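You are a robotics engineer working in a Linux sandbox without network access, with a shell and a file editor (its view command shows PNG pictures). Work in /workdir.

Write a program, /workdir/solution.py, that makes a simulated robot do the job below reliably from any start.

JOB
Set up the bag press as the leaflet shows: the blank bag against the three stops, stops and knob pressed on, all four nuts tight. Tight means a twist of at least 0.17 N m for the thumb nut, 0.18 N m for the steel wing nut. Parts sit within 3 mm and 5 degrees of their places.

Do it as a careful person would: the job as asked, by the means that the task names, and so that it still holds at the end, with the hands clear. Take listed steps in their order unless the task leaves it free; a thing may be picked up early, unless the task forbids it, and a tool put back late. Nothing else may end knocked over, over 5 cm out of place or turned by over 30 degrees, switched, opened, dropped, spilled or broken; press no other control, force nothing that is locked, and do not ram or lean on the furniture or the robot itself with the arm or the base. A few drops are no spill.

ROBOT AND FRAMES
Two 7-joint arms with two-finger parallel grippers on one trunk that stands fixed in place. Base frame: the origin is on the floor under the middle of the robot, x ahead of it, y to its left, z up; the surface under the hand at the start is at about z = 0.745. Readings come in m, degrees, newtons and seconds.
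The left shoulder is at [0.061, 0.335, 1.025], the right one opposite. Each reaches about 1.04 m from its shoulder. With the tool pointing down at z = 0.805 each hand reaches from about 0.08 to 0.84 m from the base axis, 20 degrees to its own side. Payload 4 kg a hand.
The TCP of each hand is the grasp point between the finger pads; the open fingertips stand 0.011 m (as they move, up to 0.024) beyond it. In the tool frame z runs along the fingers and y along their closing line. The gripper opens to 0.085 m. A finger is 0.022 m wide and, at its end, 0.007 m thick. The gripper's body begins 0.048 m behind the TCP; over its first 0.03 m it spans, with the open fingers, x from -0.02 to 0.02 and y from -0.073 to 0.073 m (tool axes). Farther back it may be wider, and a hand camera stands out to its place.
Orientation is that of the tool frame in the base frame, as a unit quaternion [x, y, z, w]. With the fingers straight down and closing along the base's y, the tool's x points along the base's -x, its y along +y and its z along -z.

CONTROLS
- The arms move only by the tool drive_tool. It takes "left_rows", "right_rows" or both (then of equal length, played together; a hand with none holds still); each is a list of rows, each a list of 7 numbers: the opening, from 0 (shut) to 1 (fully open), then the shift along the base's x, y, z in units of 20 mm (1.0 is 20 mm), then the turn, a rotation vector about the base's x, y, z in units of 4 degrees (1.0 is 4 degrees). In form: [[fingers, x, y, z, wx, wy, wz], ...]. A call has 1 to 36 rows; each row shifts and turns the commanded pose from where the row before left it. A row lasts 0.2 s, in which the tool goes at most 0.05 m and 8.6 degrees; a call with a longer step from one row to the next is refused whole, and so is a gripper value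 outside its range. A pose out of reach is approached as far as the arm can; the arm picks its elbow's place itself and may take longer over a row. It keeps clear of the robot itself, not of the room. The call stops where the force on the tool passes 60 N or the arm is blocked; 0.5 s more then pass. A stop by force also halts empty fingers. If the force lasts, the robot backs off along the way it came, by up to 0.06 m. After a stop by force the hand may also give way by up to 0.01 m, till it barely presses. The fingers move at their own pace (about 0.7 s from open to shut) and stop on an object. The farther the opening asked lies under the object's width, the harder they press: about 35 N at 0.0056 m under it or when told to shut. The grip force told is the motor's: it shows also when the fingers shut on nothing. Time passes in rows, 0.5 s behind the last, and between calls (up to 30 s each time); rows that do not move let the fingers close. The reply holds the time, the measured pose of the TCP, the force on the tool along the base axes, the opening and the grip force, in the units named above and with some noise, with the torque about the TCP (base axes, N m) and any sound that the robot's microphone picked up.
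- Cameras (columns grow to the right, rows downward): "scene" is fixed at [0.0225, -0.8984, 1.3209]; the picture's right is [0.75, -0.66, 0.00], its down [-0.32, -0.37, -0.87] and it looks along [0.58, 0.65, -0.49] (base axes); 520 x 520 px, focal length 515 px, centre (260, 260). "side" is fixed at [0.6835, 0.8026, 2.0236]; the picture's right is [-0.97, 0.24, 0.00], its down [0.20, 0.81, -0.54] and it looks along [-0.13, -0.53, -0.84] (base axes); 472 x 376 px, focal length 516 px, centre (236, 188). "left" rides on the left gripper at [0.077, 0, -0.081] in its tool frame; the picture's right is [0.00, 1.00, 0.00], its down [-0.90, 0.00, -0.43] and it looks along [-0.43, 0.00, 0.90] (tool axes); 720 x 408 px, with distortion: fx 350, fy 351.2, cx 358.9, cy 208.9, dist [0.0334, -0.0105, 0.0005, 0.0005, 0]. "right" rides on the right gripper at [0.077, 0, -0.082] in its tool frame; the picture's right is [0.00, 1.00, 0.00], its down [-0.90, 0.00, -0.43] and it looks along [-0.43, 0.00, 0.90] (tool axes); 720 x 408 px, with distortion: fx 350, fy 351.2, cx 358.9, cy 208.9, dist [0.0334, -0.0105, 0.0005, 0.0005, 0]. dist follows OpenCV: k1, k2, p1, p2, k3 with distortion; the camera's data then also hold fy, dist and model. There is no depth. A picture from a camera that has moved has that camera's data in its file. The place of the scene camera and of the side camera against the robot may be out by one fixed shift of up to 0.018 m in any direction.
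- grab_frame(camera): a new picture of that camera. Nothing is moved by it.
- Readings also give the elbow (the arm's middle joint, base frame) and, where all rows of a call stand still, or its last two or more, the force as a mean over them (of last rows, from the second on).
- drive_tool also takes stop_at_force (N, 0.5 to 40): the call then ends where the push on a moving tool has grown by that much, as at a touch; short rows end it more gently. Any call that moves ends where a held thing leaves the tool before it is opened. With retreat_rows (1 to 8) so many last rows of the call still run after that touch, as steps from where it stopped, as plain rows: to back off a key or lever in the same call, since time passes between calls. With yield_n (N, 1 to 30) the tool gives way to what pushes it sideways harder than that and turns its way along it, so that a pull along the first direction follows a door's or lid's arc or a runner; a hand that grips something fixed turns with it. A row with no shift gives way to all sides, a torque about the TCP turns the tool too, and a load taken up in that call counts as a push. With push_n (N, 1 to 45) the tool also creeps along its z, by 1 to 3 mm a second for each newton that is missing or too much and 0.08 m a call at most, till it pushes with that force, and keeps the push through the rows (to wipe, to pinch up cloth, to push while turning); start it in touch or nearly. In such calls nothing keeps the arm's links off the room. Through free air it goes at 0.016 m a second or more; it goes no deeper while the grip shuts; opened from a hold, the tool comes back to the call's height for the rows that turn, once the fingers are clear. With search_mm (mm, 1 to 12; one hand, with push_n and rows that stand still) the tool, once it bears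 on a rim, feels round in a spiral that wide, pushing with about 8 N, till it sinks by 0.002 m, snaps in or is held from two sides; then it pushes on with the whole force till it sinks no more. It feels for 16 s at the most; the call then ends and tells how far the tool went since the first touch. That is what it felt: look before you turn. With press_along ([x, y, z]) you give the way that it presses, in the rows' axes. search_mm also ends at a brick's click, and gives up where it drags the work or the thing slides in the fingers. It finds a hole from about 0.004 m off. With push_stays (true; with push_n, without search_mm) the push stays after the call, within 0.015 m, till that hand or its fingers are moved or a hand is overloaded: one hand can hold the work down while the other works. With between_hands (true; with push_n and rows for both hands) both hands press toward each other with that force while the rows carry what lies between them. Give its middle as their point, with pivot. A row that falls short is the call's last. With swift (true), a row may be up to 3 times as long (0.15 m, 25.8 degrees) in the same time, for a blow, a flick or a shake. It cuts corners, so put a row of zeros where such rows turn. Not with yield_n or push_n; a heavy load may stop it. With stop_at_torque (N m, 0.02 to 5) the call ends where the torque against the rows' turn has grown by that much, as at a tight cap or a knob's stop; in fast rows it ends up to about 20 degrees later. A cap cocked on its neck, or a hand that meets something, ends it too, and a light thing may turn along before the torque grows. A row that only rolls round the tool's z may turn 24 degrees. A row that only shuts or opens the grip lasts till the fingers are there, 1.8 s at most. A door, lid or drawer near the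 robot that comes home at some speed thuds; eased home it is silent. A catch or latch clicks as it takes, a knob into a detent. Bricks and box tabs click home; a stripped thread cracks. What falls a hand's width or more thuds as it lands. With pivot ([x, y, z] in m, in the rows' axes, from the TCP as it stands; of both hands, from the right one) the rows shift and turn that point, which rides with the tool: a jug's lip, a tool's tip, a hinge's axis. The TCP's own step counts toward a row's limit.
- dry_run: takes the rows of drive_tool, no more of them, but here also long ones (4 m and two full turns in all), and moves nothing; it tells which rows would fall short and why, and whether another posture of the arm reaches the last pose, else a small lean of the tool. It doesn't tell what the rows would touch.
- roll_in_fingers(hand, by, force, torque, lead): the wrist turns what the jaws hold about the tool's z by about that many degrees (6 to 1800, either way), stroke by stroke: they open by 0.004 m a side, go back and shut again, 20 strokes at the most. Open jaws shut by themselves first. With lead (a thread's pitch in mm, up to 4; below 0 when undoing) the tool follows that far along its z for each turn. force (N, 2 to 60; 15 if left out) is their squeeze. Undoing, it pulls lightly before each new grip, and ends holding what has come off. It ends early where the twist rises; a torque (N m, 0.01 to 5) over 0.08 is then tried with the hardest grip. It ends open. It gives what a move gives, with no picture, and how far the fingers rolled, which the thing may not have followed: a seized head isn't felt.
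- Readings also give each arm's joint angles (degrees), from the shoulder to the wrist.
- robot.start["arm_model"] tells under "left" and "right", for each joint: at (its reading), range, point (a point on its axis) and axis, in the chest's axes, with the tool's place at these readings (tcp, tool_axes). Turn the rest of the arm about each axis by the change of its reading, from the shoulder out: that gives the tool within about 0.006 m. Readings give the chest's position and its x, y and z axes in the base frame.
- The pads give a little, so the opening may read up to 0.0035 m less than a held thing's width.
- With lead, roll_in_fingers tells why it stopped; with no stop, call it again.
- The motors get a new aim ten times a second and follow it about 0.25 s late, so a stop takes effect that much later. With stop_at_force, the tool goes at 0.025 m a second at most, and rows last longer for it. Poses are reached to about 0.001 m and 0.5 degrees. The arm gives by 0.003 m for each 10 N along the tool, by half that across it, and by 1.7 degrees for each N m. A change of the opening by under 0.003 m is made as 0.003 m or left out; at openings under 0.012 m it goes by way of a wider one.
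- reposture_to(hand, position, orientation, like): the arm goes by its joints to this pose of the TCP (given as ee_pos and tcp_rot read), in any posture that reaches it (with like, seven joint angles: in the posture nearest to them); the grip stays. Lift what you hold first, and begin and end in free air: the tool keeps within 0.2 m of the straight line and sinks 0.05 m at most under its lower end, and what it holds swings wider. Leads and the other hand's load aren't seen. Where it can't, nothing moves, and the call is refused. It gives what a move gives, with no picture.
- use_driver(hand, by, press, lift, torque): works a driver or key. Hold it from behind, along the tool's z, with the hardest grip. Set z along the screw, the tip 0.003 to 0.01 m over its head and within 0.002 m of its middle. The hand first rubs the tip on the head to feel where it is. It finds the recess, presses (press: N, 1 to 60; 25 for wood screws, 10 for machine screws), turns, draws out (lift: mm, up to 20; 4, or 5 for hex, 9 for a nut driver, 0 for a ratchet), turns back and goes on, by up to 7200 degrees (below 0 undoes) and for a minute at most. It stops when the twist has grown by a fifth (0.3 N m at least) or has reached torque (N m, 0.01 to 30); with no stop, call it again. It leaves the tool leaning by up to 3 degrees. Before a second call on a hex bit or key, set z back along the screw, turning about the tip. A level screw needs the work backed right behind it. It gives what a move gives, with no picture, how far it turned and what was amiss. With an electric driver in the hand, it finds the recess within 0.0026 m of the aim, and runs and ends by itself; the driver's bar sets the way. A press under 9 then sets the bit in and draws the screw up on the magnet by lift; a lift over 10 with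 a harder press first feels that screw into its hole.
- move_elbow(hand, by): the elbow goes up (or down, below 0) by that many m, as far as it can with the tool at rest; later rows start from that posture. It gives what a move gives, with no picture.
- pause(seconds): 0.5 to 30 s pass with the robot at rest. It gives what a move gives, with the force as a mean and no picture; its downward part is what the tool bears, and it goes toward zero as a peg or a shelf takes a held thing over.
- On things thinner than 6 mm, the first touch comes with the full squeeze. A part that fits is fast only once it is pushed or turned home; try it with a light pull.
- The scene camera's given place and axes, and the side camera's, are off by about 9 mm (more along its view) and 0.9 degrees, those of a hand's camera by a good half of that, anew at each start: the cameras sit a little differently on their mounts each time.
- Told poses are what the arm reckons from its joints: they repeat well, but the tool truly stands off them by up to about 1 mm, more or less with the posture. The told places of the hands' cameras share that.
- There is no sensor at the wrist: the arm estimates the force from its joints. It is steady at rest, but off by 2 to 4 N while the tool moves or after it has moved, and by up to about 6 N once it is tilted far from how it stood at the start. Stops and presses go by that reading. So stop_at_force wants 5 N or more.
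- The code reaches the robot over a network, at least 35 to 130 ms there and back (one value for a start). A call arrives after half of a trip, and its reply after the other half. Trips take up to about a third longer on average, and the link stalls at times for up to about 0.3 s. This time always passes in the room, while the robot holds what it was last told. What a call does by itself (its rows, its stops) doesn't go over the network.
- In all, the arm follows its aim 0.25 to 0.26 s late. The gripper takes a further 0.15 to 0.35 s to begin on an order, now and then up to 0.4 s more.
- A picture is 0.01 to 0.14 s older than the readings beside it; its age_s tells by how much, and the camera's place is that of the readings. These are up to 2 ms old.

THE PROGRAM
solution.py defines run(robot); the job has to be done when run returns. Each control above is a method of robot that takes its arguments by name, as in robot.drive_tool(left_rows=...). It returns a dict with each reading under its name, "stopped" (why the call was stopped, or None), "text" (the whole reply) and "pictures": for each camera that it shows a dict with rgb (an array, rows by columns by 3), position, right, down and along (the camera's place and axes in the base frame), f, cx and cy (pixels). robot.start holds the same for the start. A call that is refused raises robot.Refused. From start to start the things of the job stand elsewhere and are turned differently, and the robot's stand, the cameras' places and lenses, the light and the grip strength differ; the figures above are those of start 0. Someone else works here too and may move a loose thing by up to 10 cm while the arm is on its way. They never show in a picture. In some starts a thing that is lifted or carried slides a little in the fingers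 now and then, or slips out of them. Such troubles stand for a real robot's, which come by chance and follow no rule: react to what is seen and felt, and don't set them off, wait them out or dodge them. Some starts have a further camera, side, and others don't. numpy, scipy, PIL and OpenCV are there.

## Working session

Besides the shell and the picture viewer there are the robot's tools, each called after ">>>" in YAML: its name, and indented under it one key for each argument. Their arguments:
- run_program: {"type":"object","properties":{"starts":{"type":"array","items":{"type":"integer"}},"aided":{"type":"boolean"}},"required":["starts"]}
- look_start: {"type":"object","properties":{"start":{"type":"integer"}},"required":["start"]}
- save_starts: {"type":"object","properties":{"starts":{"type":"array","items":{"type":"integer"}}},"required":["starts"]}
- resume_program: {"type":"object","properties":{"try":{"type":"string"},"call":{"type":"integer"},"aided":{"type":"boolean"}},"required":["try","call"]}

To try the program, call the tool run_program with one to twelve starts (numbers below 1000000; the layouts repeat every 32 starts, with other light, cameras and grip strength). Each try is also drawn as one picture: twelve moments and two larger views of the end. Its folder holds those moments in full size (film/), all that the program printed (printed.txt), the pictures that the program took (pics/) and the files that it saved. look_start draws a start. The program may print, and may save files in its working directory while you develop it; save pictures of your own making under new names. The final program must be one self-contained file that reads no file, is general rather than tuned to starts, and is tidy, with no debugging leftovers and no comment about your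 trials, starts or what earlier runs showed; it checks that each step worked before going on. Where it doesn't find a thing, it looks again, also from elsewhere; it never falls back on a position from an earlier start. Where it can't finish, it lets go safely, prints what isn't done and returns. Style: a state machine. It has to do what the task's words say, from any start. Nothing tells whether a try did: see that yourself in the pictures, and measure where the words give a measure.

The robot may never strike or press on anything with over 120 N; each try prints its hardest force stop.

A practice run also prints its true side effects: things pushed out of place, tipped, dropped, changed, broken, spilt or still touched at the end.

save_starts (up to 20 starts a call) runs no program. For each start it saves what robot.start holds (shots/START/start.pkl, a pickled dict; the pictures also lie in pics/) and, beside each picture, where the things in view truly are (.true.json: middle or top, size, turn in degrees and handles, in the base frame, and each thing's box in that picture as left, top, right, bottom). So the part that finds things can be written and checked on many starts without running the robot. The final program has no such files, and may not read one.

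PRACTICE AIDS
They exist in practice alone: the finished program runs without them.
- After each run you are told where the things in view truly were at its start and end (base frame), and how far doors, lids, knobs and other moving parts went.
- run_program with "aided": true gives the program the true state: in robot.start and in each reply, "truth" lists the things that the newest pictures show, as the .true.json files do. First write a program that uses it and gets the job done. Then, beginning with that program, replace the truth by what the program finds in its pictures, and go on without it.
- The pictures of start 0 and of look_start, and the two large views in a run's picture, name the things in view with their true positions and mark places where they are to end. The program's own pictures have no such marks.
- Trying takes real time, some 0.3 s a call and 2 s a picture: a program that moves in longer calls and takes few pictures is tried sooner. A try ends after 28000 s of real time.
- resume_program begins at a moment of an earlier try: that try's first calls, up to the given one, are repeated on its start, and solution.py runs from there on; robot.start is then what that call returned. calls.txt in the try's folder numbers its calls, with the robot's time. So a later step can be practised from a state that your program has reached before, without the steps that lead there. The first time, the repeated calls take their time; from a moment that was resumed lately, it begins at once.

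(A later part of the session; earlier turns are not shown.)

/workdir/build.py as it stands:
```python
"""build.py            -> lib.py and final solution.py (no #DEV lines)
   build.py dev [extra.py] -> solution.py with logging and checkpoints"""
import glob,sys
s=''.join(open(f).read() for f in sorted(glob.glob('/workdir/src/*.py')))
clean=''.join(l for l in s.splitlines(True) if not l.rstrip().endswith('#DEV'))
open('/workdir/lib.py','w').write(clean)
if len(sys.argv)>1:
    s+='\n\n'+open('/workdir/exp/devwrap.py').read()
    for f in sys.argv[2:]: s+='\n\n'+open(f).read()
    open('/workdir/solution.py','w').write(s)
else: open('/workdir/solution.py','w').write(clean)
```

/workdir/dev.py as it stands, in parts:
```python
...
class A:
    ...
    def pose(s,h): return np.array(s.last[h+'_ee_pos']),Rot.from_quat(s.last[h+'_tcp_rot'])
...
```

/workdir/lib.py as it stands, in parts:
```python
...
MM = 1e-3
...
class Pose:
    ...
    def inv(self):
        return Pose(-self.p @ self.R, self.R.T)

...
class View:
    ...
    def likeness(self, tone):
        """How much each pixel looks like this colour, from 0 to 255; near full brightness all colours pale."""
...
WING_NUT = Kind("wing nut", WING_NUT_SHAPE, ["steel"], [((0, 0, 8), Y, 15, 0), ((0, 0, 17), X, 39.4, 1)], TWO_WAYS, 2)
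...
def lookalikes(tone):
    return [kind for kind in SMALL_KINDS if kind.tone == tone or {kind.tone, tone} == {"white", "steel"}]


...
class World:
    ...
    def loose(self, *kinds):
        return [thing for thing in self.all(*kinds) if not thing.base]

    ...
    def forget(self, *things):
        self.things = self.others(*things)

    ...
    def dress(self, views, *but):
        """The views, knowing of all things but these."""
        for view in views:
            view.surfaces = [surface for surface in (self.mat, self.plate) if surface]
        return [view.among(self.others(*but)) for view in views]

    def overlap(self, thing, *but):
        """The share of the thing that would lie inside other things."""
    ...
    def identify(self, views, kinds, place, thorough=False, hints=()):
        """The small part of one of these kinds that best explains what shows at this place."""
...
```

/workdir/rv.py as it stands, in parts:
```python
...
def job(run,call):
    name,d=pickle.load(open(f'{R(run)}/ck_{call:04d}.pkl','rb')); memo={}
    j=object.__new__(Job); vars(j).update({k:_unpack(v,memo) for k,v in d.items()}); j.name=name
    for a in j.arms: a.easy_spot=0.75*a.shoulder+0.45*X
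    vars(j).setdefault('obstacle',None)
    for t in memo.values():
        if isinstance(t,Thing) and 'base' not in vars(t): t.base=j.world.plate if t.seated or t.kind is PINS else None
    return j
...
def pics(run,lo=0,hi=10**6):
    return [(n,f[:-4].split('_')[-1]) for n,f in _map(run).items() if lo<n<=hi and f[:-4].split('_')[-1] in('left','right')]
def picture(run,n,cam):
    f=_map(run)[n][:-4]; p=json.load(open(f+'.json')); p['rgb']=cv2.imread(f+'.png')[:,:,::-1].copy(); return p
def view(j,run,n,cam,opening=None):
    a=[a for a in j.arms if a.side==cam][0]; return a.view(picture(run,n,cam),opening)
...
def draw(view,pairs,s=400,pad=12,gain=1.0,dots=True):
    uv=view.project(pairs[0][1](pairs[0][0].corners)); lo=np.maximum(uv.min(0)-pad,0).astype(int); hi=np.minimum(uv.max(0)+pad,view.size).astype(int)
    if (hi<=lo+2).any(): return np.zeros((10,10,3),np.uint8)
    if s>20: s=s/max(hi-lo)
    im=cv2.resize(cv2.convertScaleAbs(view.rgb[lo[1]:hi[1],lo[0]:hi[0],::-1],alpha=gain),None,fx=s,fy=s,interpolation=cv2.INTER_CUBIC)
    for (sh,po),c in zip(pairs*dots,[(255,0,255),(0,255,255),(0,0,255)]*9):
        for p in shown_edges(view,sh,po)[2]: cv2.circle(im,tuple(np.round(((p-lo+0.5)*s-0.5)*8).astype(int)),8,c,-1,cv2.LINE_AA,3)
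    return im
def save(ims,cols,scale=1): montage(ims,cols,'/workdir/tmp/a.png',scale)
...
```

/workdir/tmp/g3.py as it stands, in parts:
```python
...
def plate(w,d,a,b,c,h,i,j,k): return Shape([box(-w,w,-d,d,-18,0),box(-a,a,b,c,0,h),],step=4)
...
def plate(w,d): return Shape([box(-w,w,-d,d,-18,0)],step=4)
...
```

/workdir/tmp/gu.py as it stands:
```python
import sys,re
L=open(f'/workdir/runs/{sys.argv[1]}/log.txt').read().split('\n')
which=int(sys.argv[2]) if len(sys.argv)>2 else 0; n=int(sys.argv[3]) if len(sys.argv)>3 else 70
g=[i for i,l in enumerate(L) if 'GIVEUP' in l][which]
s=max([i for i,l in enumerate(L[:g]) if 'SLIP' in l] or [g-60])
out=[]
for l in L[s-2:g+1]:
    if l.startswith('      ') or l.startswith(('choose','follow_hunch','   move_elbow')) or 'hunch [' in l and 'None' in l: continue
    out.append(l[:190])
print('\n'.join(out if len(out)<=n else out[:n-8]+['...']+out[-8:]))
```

View /workdir/tmp/a.png

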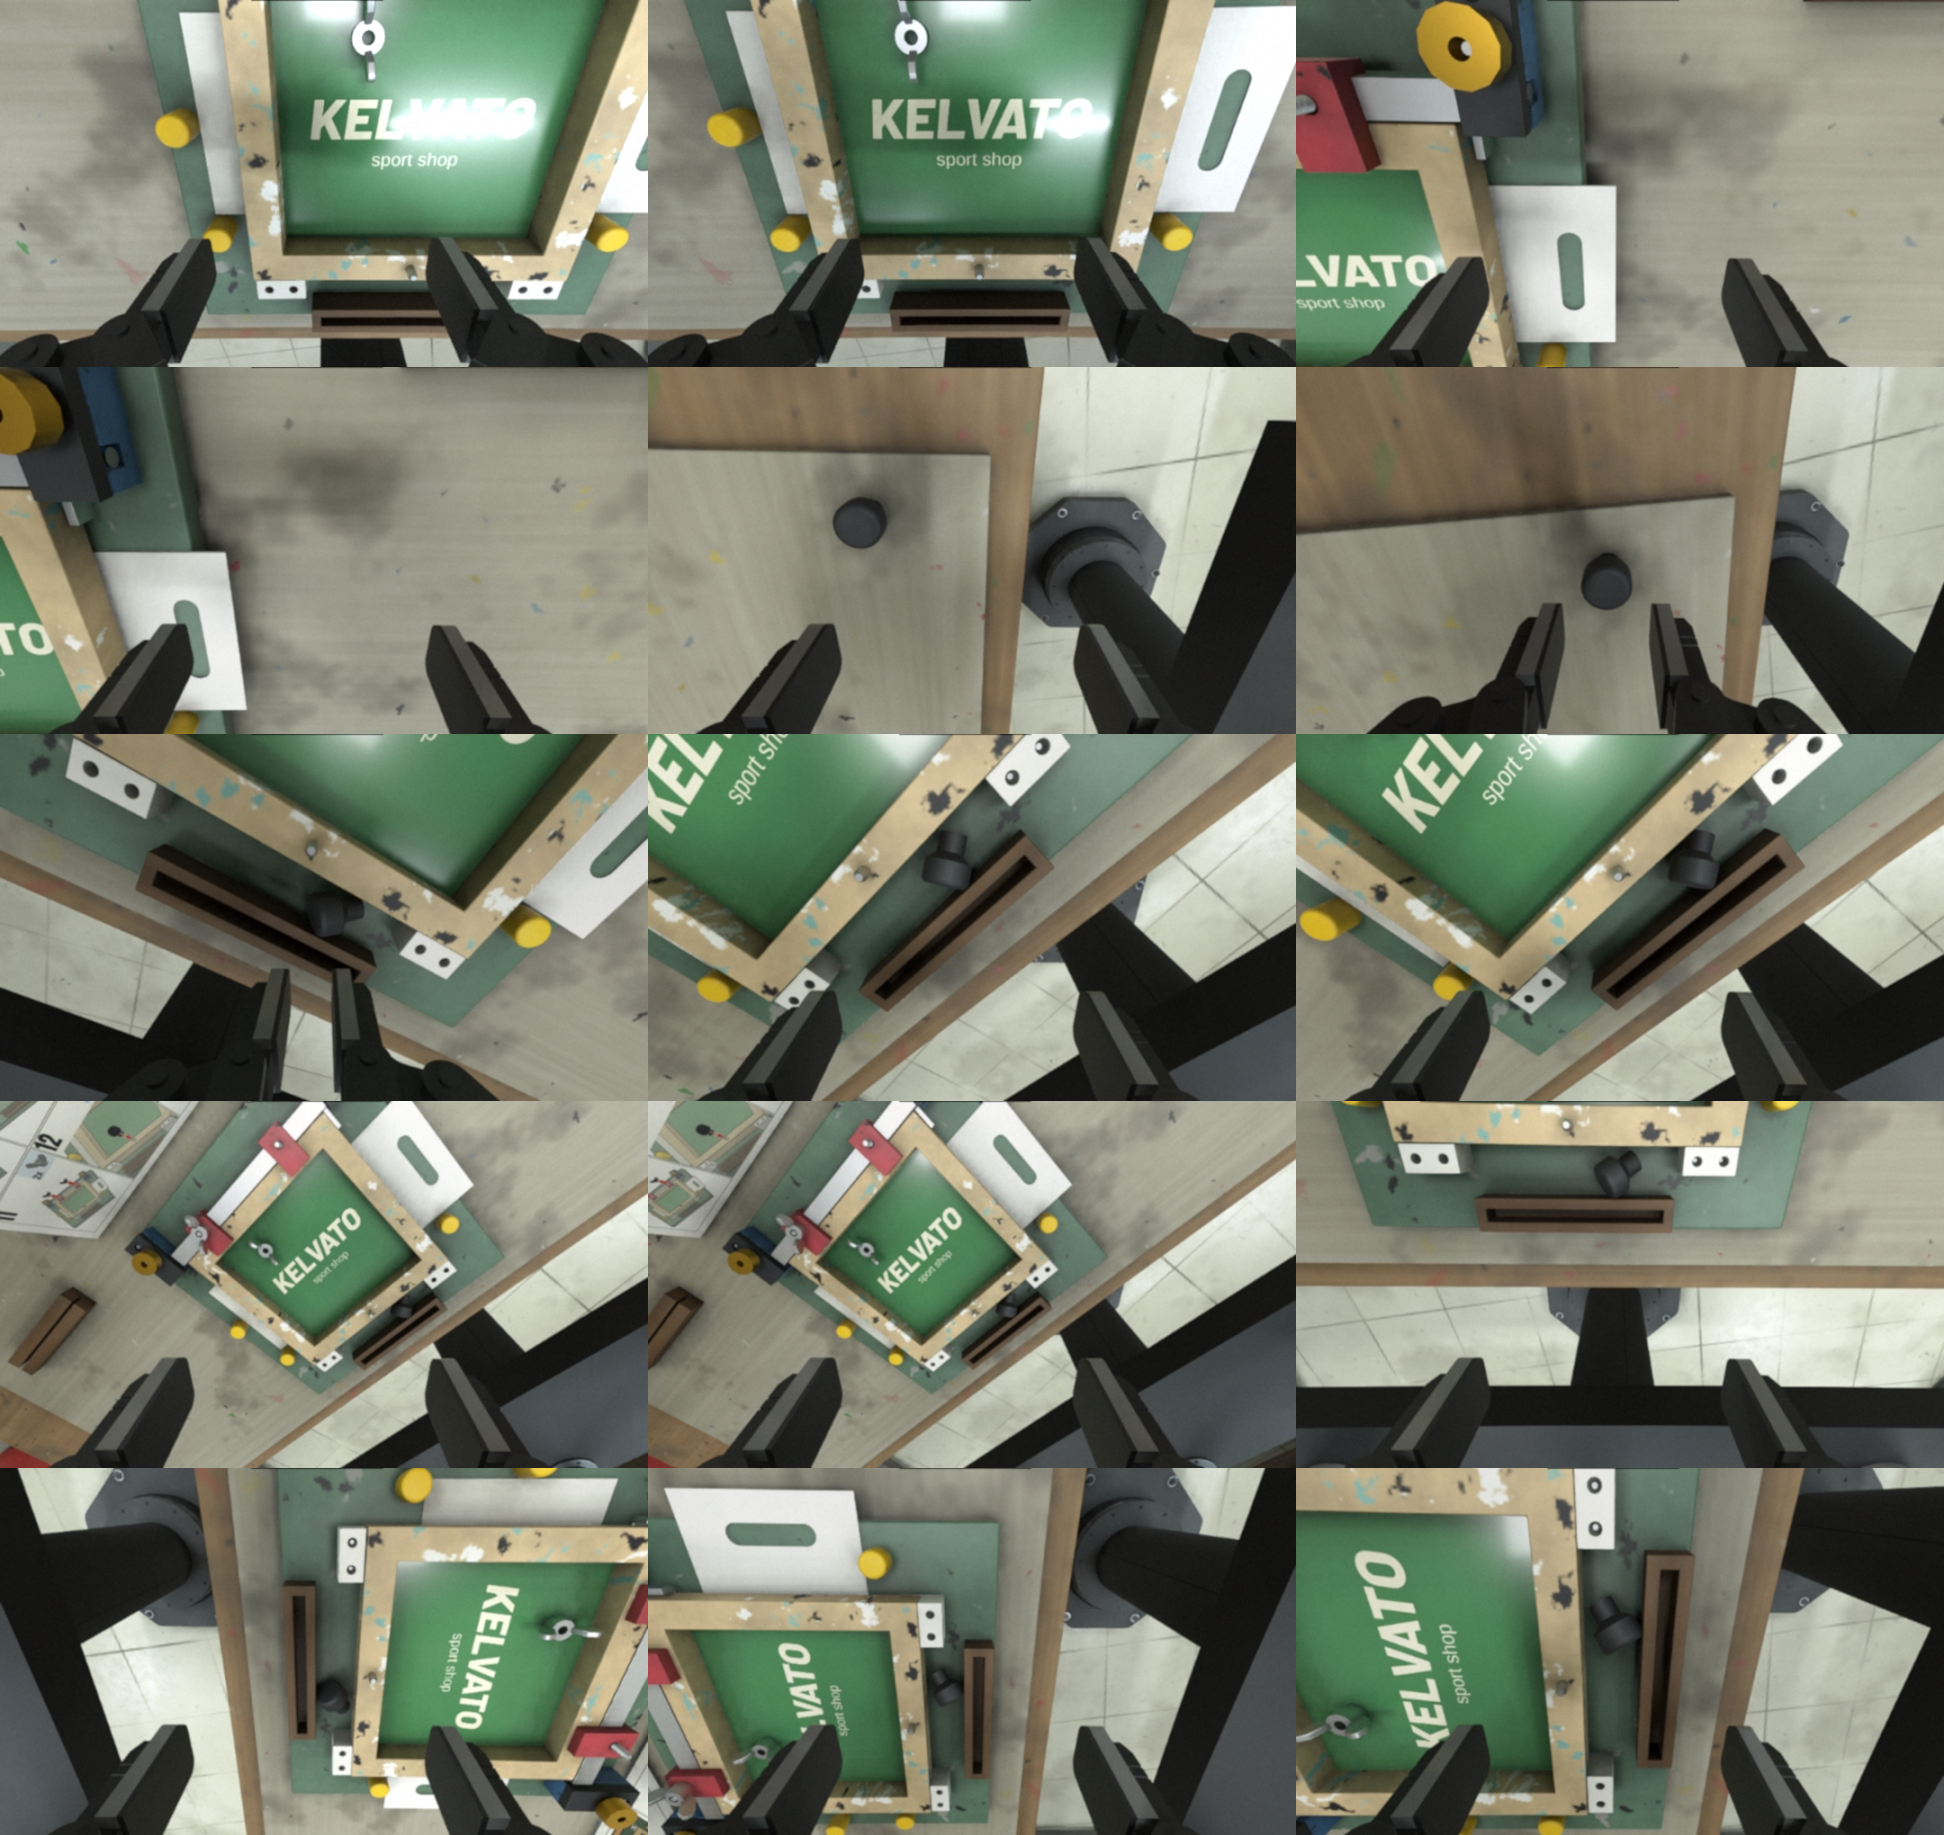

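```bash
cd /workdir; python3 build.py >/dev/null; sed -n '675,760p' runs/038_start282/log.txt | grep -v "stroke\|^      " | cut -c1-260 | head -50; sed -n '1146,1180p' runs/038_start282/log.txt | cut -c1-260
```

```text
   SLIP wing nut [-54.7 50.4 90.9]
   go failed True emulated: the held thing left the tool [-0 0 0.001]
   TROUBLE it slipped out of the fingers
recover wing nut #828 t1594 v135 right
choose wing nut #828 t1594 v135 right
inspect wing nut #828 t1594 v135 right
   inspect wing nut ([-0.635 -2.4 0.408] [0.485 -0.442 0.762] 73.4 90.4 0.923)
plan wing nut #832 t1601 v136 right
   transfer right ROUGH 2.5 w 21.7 pick [0.495 -0.447 0.779] 75.0 [-0 -0 0] put [0.494 -0.251 0.781] 75.0 [-0 -0 0]
grasp wing nut #832 t1601 v136 right
   pregrasp [0.005 -0.44 0] [-0 0 -0.217] (68.4 128.6) 0.52
   gripped 0.022 0.022 [-0.238 0.229 -0.558]
carry wing nut #838 t1616 v137 right
set_down wing nut #840 t1618 v137 right
   set down [0.177 0.251 0.932] None
choose wing nut #844 t1623 v137 right
inspect wing nut #844 t1623 v137 right
   inspect wing nut ([-1.4 0.543 -2.6] [0.483 -0.246 0.761] 73.5 90.0 0.953)
plan wing nut #848 t1628 v138 right
   transfer right STAGE 5.8 w 38.1 pick [0.497 -0.25 0.777] -16.5 [2.8 9.6 -0] put [0.498 -0.261 0.774] 103.5 [62.2 15.0 -0]
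grasp wing nut #848 t1628 v138 right
   pregrasp [0.222 0.119 -0] [0 0 0.065] (99.9 161.3) 0.608
   gripped 0.038 0.038 [-0.539 0.335 1.242]
carry wing nut #854 t1641 v139 right
   move_elbow 0.12
   held ([1.468 -0.012 0.001] [0 0.002 -0]) ([1.512 -0.02 0.116] [0 1.112 -0.001]) (0.567 0.573)
set_down wing nut #857 t1650 v140 right
   set down [-0.112 -0.322 0.466] None
choose wing nut #861 t1656 v140 right
inspect wing nut #861 t1656 v140 right
   inspect wing nut ([3.2 -1.994 -2.1] [0.498 -0.249 0.754] 31.9 0 1.149)
plan wing nut #866 t1668 v141 left
   transfer left final 1.57 w 39.4 pick [0.496 -0.247 0.785] -58.1 [-8.5 -5.3 0] put [0.648 0.078 0.835] -90.0 [-10.0 -0.003 0]
grasp wing nut #866 t1668 v141 left
   pregrasp [0.01 0.063 0] [0 -0 0.469] (96.9 162.6) 0.585
   gripped 0.038 0.039 [-0.028 -0.218 -0.548]
carry wing nut #872 t1678 v142 left
   move_elbow 0.02
   held ([0.519 -0.003 0] [0 0.004 -0]) ([0.169 -0.003 0.515] [0.002 1.133 -0.002]) (0.58 0.585)
   base [2.5 2.3 0] 0.973
seat wing nut #875 t1685 v144 left
   seat [0.062 -0.266 6.3] [-0.232 0.337 0.114] [-2.0 -0.2 0.5] stopped in row 10 (left hand): the force on the to
fasten wing nut #880 t1692 v144 left
screw_wing_nut wing nut #880 t1692 v144 left
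check wing nut #952 t1852 v144 left
   move_elbow 0.051
   in place [0.383 0.961 0.229] [-0.849 0.658 151.2] 0.696 0.678
choose wing nut #957 t1858 v145 left
inspect wing nut #957 t1858 v145 left
   inspect wing nut False
   SLIP knob [22.8 -126.6 86.2]
   go failed True emulated: the held thing left the tool [-0 0 -0.001]
   TROUBLE it slipped out of the fingers
recover knob #1481 t2922 v152 right
choose knob #1481 t2922 v152 right
inspect knob #1481 t2922 v152 right
   inspect knob False
   TROUBLE it is not where it was seen
recover knob #1485 t2956 v153 right
choose knob #1485 t2956 v153 right
track_plate knob #1485 t2956 v153 right
   plate [0.088 -0.318 0] -0.074 (1.043)
choose knob #1489 t2960 v153 right
search_nearby knob #1489 t2960 v153 right
      plate's pins [-6.5 17.8 20.1] -90.1 0 0
      leaflet's easel [38.1 282.2 112.7] -90.2 0.121 0
      squeegee [404.3 160.3 14.6] -1.724 0.322 0.847
      holder [310.0 150.0 -9.3] 90.0 0.135 1.116
      stop [-135.0 1.3 9.0] -90.1 0 1.037
      stop [-122.0 -68.2 9.0] -90.1 0 1.151
      stop [122.0 -68.2 9.0] -90.1 0 1.201
      rest [-83.0 -95.2 11.0] -90.1 0 1.137
      rest [83.0 -95.2 11.0] -90.1 0 1.13
      hinge block [-118.0 119.2 10.5] -90.1 0 1.289
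      hinge block [118.0 119.2 10.5] -90.1 0 1.299
      hinge bar [-2.3 94.7 22.0] -90.1 0 0.954
      keeper [-118.0 119.0 25.5] -90.1 0 1.027
      keeper [118.0 119.0 25.5] -90.1 0 1.286
      thumb nut [-118.0 121.8 38.0] -90.1 0 1.233
      thumb nut [118.0 121.8 38.0] -90.1 0 1.293
      bag's stand [-322.6 161.4 -7.5] -90.3 0 0
      bag [19.5 -1.2 0.5] -90.1 0 0.971
      screen [-2.3 1.393 17.5] -90.1 0 1.001
      jaw [-57.3 98.7 23.0] -90.1 0 1.265
      jaw [52.7 98.7 23.0] -90.1 0 1.276
```

```bash
cd /workdir; cat > tmp/t1.py <<'E'
from rv import *
import time
run='038_start282'
j=job(run,957); w=j.world; t=[t for t in w.loose(WING_NUT)][0]
print(w.plate.pose.inv(t.place)/MM)
P=pics(run,957,963); print(P)
V=[view(j,run,*p,0.085) for p in P[:2]]
w.forget(t)
D=w.dress(V)
t0=time.time(); s=w.identify(D,lookalikes('steel'),t.place,True,[t]); print(s and (s.kind.name,w.plate.pose.inv(s.place)/MM,s.pose.tilt,s.rating,w.overlap(s)),time.time()-t0)
ims=[v.rgb[:,:,::-1].copy() for v in V]+[cv2.cvtColor(v.likeness('steel')*v.open_area,8) for v in D]
if s: ims+=[draw(v,[(s.shape,s.pose)]) for v in D]
save(ims,2)
E
./py tmp/t1.py; sed -n '/^inspect wing nut #957/,+12p' runs/038_start282/log.txt | cut -c1-200
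```

```text
[-54.62  52.54  14.53]
[(959, 'left'), (961, 'left'), (963, 'left')]
('wing nut', array([-41.14,  46.36,  14.54]), 0.09160904412546932, np.float64(0.3562788687780338), np.float64(0.0)) 2.073122501373291
inspect wing nut #957 t1858 v145 left
   inspect wing nut False
   TROUBLE it is not where it was seen
recover wing nut #961 t1867 v146 left
choose wing nut #961 t1867 v146 left
search_nearby wing nut #961 t1867 v146 left
   move_elbow 0.033
      plate's pins [-6.5 17.8 20.1] -90.0 0 0
      leaflet's easel [38.8 282.3 112.7] -90.2 0.121 0
      squeegee [404.8 159.9 14.6] -1.724 0.322 0.847
      holder [310.5 149.7 -9.3] 90.0 0.135 1.116
      knob [439.0 -122.1 -4.6] -4.2 1.021 1.106
      stop [-135.0 1.3 9.0] -90.0 0 1.037
```

View /workdir/tmp/a.png

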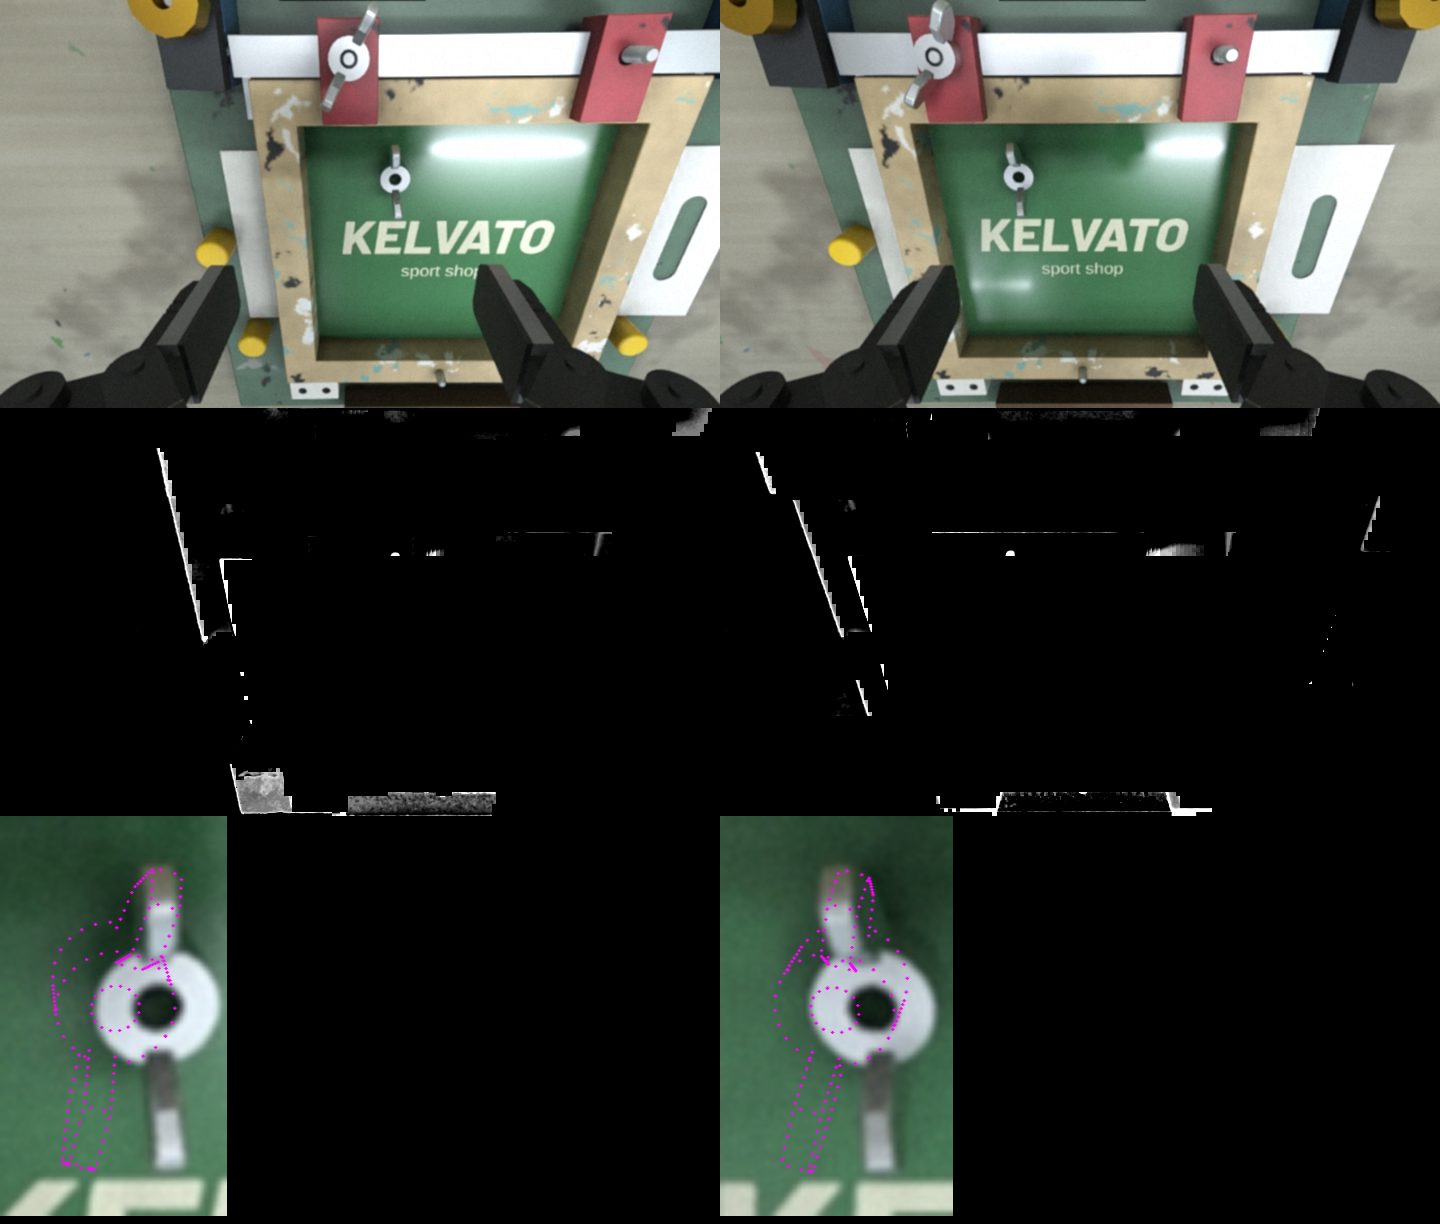

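```bash
cd /workdir; for r in 283 284; do grep -n "SLIP\|GIVEUP" runs/038_start$r/log.txt | tail -8; ls runs/038_start$r | grep -i "slip\|giveup" | tr '\n' ' '; echo; done; python3 tmp/gu.py 038_start283 0 24;  python3 tmp/gu.py 038_start284 0 40
```

```text
40:   SLIP stop [215.5 -137.3 55.9]
91:   SLIP stop [180.2 -131.3 55.5]
124:   SLIP rest [143.3 0.682 68.4]
202:   SLIP hinge block [207.5 139.5 57.9]
282:   SLIP hinge block [203.9 84.9 73.0]
383:   SLIP thumb nut [-72.0 69.3 85.1]
516:   SLIP screen [35.4 -9.9 97.2]
633:   GIVEUP screen
v003_slip_scene.jpg v004_slip_left.jpg v017_slip_scene.jpg v018_slip_left.jpg v026_slip_scene.jpg v027_slip_right.jpg v041_slip_scene.jpg v042_slip_right.jpg v053_slip_scene.jpg v054_slip_right.jpg v080_slip_scene.jpg v081_slip_right.jpg v101_slip_scene.jpg v102_slip_left.jpg v105_giveup_scene.jpg v106_giveup_right.jpg 
273:   SLIP hinge bar [-97.5 68.2 97.4]
366:   SLIP thumb nut [30.1 13.9 73.7]
451:   SLIP thumb nut [117.5 121.8 79.4]
590:   GIVEUP thumb nut
633:   SLIP screen [-90.2 0.433 61.0]
668:   SLIP jaw [108.0 19.3 76.5]
697:   SLIP thumb nut [144.2 19.1 97.0]
891:   SLIP squeegee [443.3 133.2 95.0]
v023_slip_scene.jpg v024_slip_right.jpg v046_slip_scene.jpg v047_slip_left.jpg v073_slip_scene.jpg v074_slip_left.jpg v085_slip_scene.jpg v086_slip_right.jpg v104_giveup_scene.jpg v105_giveup_right.jpg v117_slip_scene.jpg v118_slip_left.jpg v127_slip_scene.jpg v128_slip_right.jpg v136_slip_scene.jpg v137_slip_right.jpg v163_slip_scene.jpg v164_slip_right.jpg 
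   gripped 0.02 0.02 [0.224 0.141 0.3]
carry screen #664 t1246 v101 left
   SLIP screen [35.4 -9.9 97.2]
   go failed True emulated: the held thing left the tool [0.009 -0.053 -0.026]
   TROUBLE it slipped out of the fingers
recover screen #668 t1251 v103 left
inspect screen #668 t1251 v103 left
   in place [0.611 -0.357 -0.578] [0.433 0.33 0.514] 0.227 0.098
   inspect screen False
   TROUBLE it is not where it was seen
recover screen #672 t1255 v105 left
track_plate screen #672 t1255 v105 left
   plate [2.3 0.56 0] 0.026 (0.92)
search_nearby screen #676 t1260 v105 left
   plate [0.448 -0.08 0.772] -90.0 hunches ()
search screen #686 t1284 v105 right
   plate [0.448 -0.08 0.772] -90.0 hunches ()
search screen #721 t1346 v105 right
   plate [0.448 -0.08 0.772] -90.0 hunches ()
search screen #755 t1408 v105 right
   plate [0.448 -0.08 0.772] -90.0 hunches ()
search screen #789 t1473 v105 right
   GIVEUP screen
   base [-1.516 1.026 0] 0.554
seat thumb nut #585 t1128 v85 right
   SLIP thumb nut [117.5 121.8 79.4]
   go failed True emulated: the held thing left the tool [0 -0 -0]
   TROUBLE it slipped out of the fingers
recover thumb nut #589 t1131 v87 right
track_plate thumb nut #589 t1131 v87 right
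   plate [0.028 1.805 -0] -0.074 (1.029)
inspect thumb nut #593 t1136 v87 right
   in place [-1.461 3.0 6.4] [-0.235 0.285 -0.21] 0.151 0
   inspect thumb nut False
   TROUBLE it is not where it was seen
recover thumb nut #597 t1170 v89 right
search_nearby thumb nut #597 t1170 v89 right
   plate [0.596 -0.026 0.772] -89.9 hunches ((0.585 yellow [171.8 105.6]))
   hunch [0.702 -0.198 0.762] (thumb nut 1.105)
inspect thumb nut #609 t1190 v89 right
   inspect thumb nut ([-0.131 -0.603 0] [0.7 -0.202 0.77] 178.6 180.0 1.063)
plan thumb nut #613 t1201 v90 right
   transfer right STAGE 8.4 w 23.4 pick [0.703 -0.214 0.78] -76.4 [29.2 7.1 -0] put [0.599 0.002 0.796] 120.0 [52.0 30.0 -0]
grasp thumb nut #613 t1201 v90 right
   pregrasp [0.825 0.192 -0] [0 -0 -0.021] (70.1 137.5) 0.499
   gripped 0.022 0.023 [0.209 0.7 0.513]
carry thumb nut #619 t1216 v91 right
   held ([-0.64 0.007 -0] [0 -0.004 -0]) ([-0.506 0.006 -0.366] [0.001 -0.979 -0.001]) (0.478 0.51)
set_down thumb nut #622 t1226 v92 right
   set down [0.391 0.111 0.691] None
inspect thumb nut #626 t1231 v92 right
   inspect thumb nut ([-0.752 1.482 -0.644] [0.594 0.013 0.784] -57.7 90.0 1.066)
plan thumb nut #630 t1239 v93 right
   transfer right STAGE 2.2 w 23.4 pick [0.584 0.029 0.801] 122.2 [-21.2 -13.3 0] put [0.55 -0.033 0.801] 90.0 [22.9 -0 0]
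grasp thumb nut #630 t1239 v93 right
...
plan thumb nut #689 t1391 v103 right
   TROUBLE no hand can take the thumb nut
recover thumb nut #689 t1391 v103 right
inspect thumb nut #689 t1391 v103 right
   inspect thumb nut ([0.042 -0.185 0] [0.731 -0.108 0.788] -177.4 180.0 1.06)
plan thumb nut #693 t1424 v104 right
   TROUBLE no hand can take the thumb nut
   GIVEUP thumb nut
```

```bash
cd /workdir; sed -n '485,592p' runs/038_start284/log.txt | grep -v "^      \|^choose\|^recover\|move_elbow" | cut -c1-200 | tail -62; cat > tmp/t1.py <<'E'
from rv import *
run='038_start283'
P=pics(run,668,690); print(P)
ims=[picture(run,*p)['rgb'][:,:,::-1].copy() for p in P[:5]]+[cv2.imread('runs/'+run+'/v105_giveup_scene.jpg')]
run='038_start284'
P=pics(run,660,695); print(P)
ims+=[picture(run,*p)['rgb'][:,:,::-1].copy() for p in P[-5:]]+[cv2.imread('runs/'+run+'/v104_giveup_scene.jpg')]
save(ims,3,0.9)
E
./py tmp/t1.py
```

```text
follow_hunch thumb nut #605 t1184 v89 right
   hunch [0.702 -0.198 0.762] (thumb nut 1.105)
inspect thumb nut #609 t1190 v89 right
   inspect thumb nut ([-0.131 -0.603 0] [0.7 -0.202 0.77] 178.6 180.0 1.063)
plan thumb nut #613 t1201 v90 right
   transfer right STAGE 8.4 w 23.4 pick [0.703 -0.214 0.78] -76.4 [29.2 7.1 -0] put [0.599 0.002 0.796] 120.0 [52.0 30.0 -0]
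grasp thumb nut #613 t1201 v90 right
   pregrasp [0.825 0.192 -0] [0 -0 -0.021] (70.1 137.5) 0.499
   gripped 0.022 0.023 [0.209 0.7 0.513]
carry thumb nut #619 t1216 v91 right
   held ([-0.64 0.007 -0] [0 -0.004 -0]) ([-0.506 0.006 -0.366] [0.001 -0.979 -0.001]) (0.478 0.51)
set_down thumb nut #622 t1226 v92 right
   set down [0.391 0.111 0.691] None
inspect thumb nut #626 t1231 v92 right
   inspect thumb nut ([-0.752 1.482 -0.644] [0.594 0.013 0.784] -57.7 90.0 1.066)
plan thumb nut #630 t1239 v93 right
   transfer right STAGE 2.2 w 23.4 pick [0.584 0.029 0.801] 122.2 [-21.2 -13.3 0] put [0.55 -0.033 0.801] 90.0 [22.9 -0 0]
grasp thumb nut #630 t1239 v93 right
   pregrasp [-1.672 1.703 -0.001] [-0 -0 0.249] (66.1 102.3) 0.628
   gripped 0.022 0.023 [-0.151 0.604 -0.135]
carry thumb nut #636 t1252 v94 right
   held ([-0.413 0.001 0] [0 -0.003 0]) ([-2.1 0.003 2.3] [0 0.293 0]) (0.612 0.839)
set_down thumb nut #638 t1254 v95 right
   set down [-0.021 -0.532 1.104] None
inspect thumb nut #642 t1260 v95 right
   inspect thumb nut ([-0.483 2.7 -0.243] [0.549 -0.031 0.778] -89.3 49.9 1.327)
plan thumb nut #646 t1263 v96 right
   transfer right final 3.2 w 23.4 pick [0.549 -0.013 0.801] 90.2 [-29.9 0.497 0] put [0.713 -0.147 0.83] 30.1 [10.0 -17.3 0]
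grasp thumb nut #646 t1263 v96 right
   pregrasp [-0.358 1.958 -0.001] [-0 0 -0.004] (42.9 65.3) 0.628
   gripped 0.022 0.023 [-0.148 -0.893 0.365]
carry thumb nut #652 t1273 v97 right
   held ([-0.204 -0.002 0] [-0 -0.001 -0]) ([-5.3 -0.003 4.7] [-0 -11.4 -0]) (0.487 0.766)
   base [0.315 -1.396 0] 0.995
seat thumb nut #654 t1276 v99 right
   seat [-0.374 -0.475 7.5] [-0.189 -0.014 -0.333] [-2.5 1.4 -1.4] stopped in row 8 (right hand): the force on the to
fasten thumb nut #659 t1283 v99 right
screw_thumb_nut thumb nut #659 t1283 v99 right
   strokes right 0 176.0 -144.0 6.5
   TROUBLE the fingers did not shut on it
inspect thumb nut #664 t1297 v99 right
   in place [0.323 1.299 -1.453] [0.028 0.141 -0.287] 0.161 0
   inspect thumb nut False
   TROUBLE it is not where it was seen
track_plate thumb nut #668 t1301 v101 right
   plate [-0.058 0.968 0] 0.109 (0.969)
search_nearby thumb nut #672 t1307 v101 right
   plate [0.596 -0.027 0.772] -89.7 hunches ()
inspect thumb nut #681 t1326 v101 right
   inspect thumb nut ([0.374 -1.607 0.265] [0.731 -0.108 0.788] -175.5 180.0 1.069)
plan thumb nut #685 t1358 v102 right
   TROUBLE no hand can take the thumb nut
inspect thumb nut #685 t1358 v102 right
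   inspect thumb nut ([0.017 0.132 0] [0.731 -0.107 0.788] -176.6 180.0 1.045)
plan thumb nut #689 t1391 v103 right
   TROUBLE no hand can take the thumb nut
inspect thumb nut #689 t1391 v103 right
   inspect thumb nut ([0.042 -0.185 0] [0.731 -0.108 0.788] -177.4 180.0 1.06)
plan thumb nut #693 t1424 v104 right
   TROUBLE no hand can take the thumb nut
   GIVEUP thumb nut
inspect bag #695 t1424 v106 right
[(670, 'left'), (672, 'left'), (674, 'left'), (676, 'left'), (679, 'right'), (681, 'right'), (684, 'right'), (686, 'right'), (689, 'left')]
[(666, 'right'), (668, 'right'), (670, 'right'), (672, 'right'), (674, 'right'), (676, 'right'), (678, 'right'), (681, 'right'), (683, 'right'), (685, 'right'), (687, 'right'), (689, 'right'), (691, 'right'), (693, 'right'), (695, 'right')]
```

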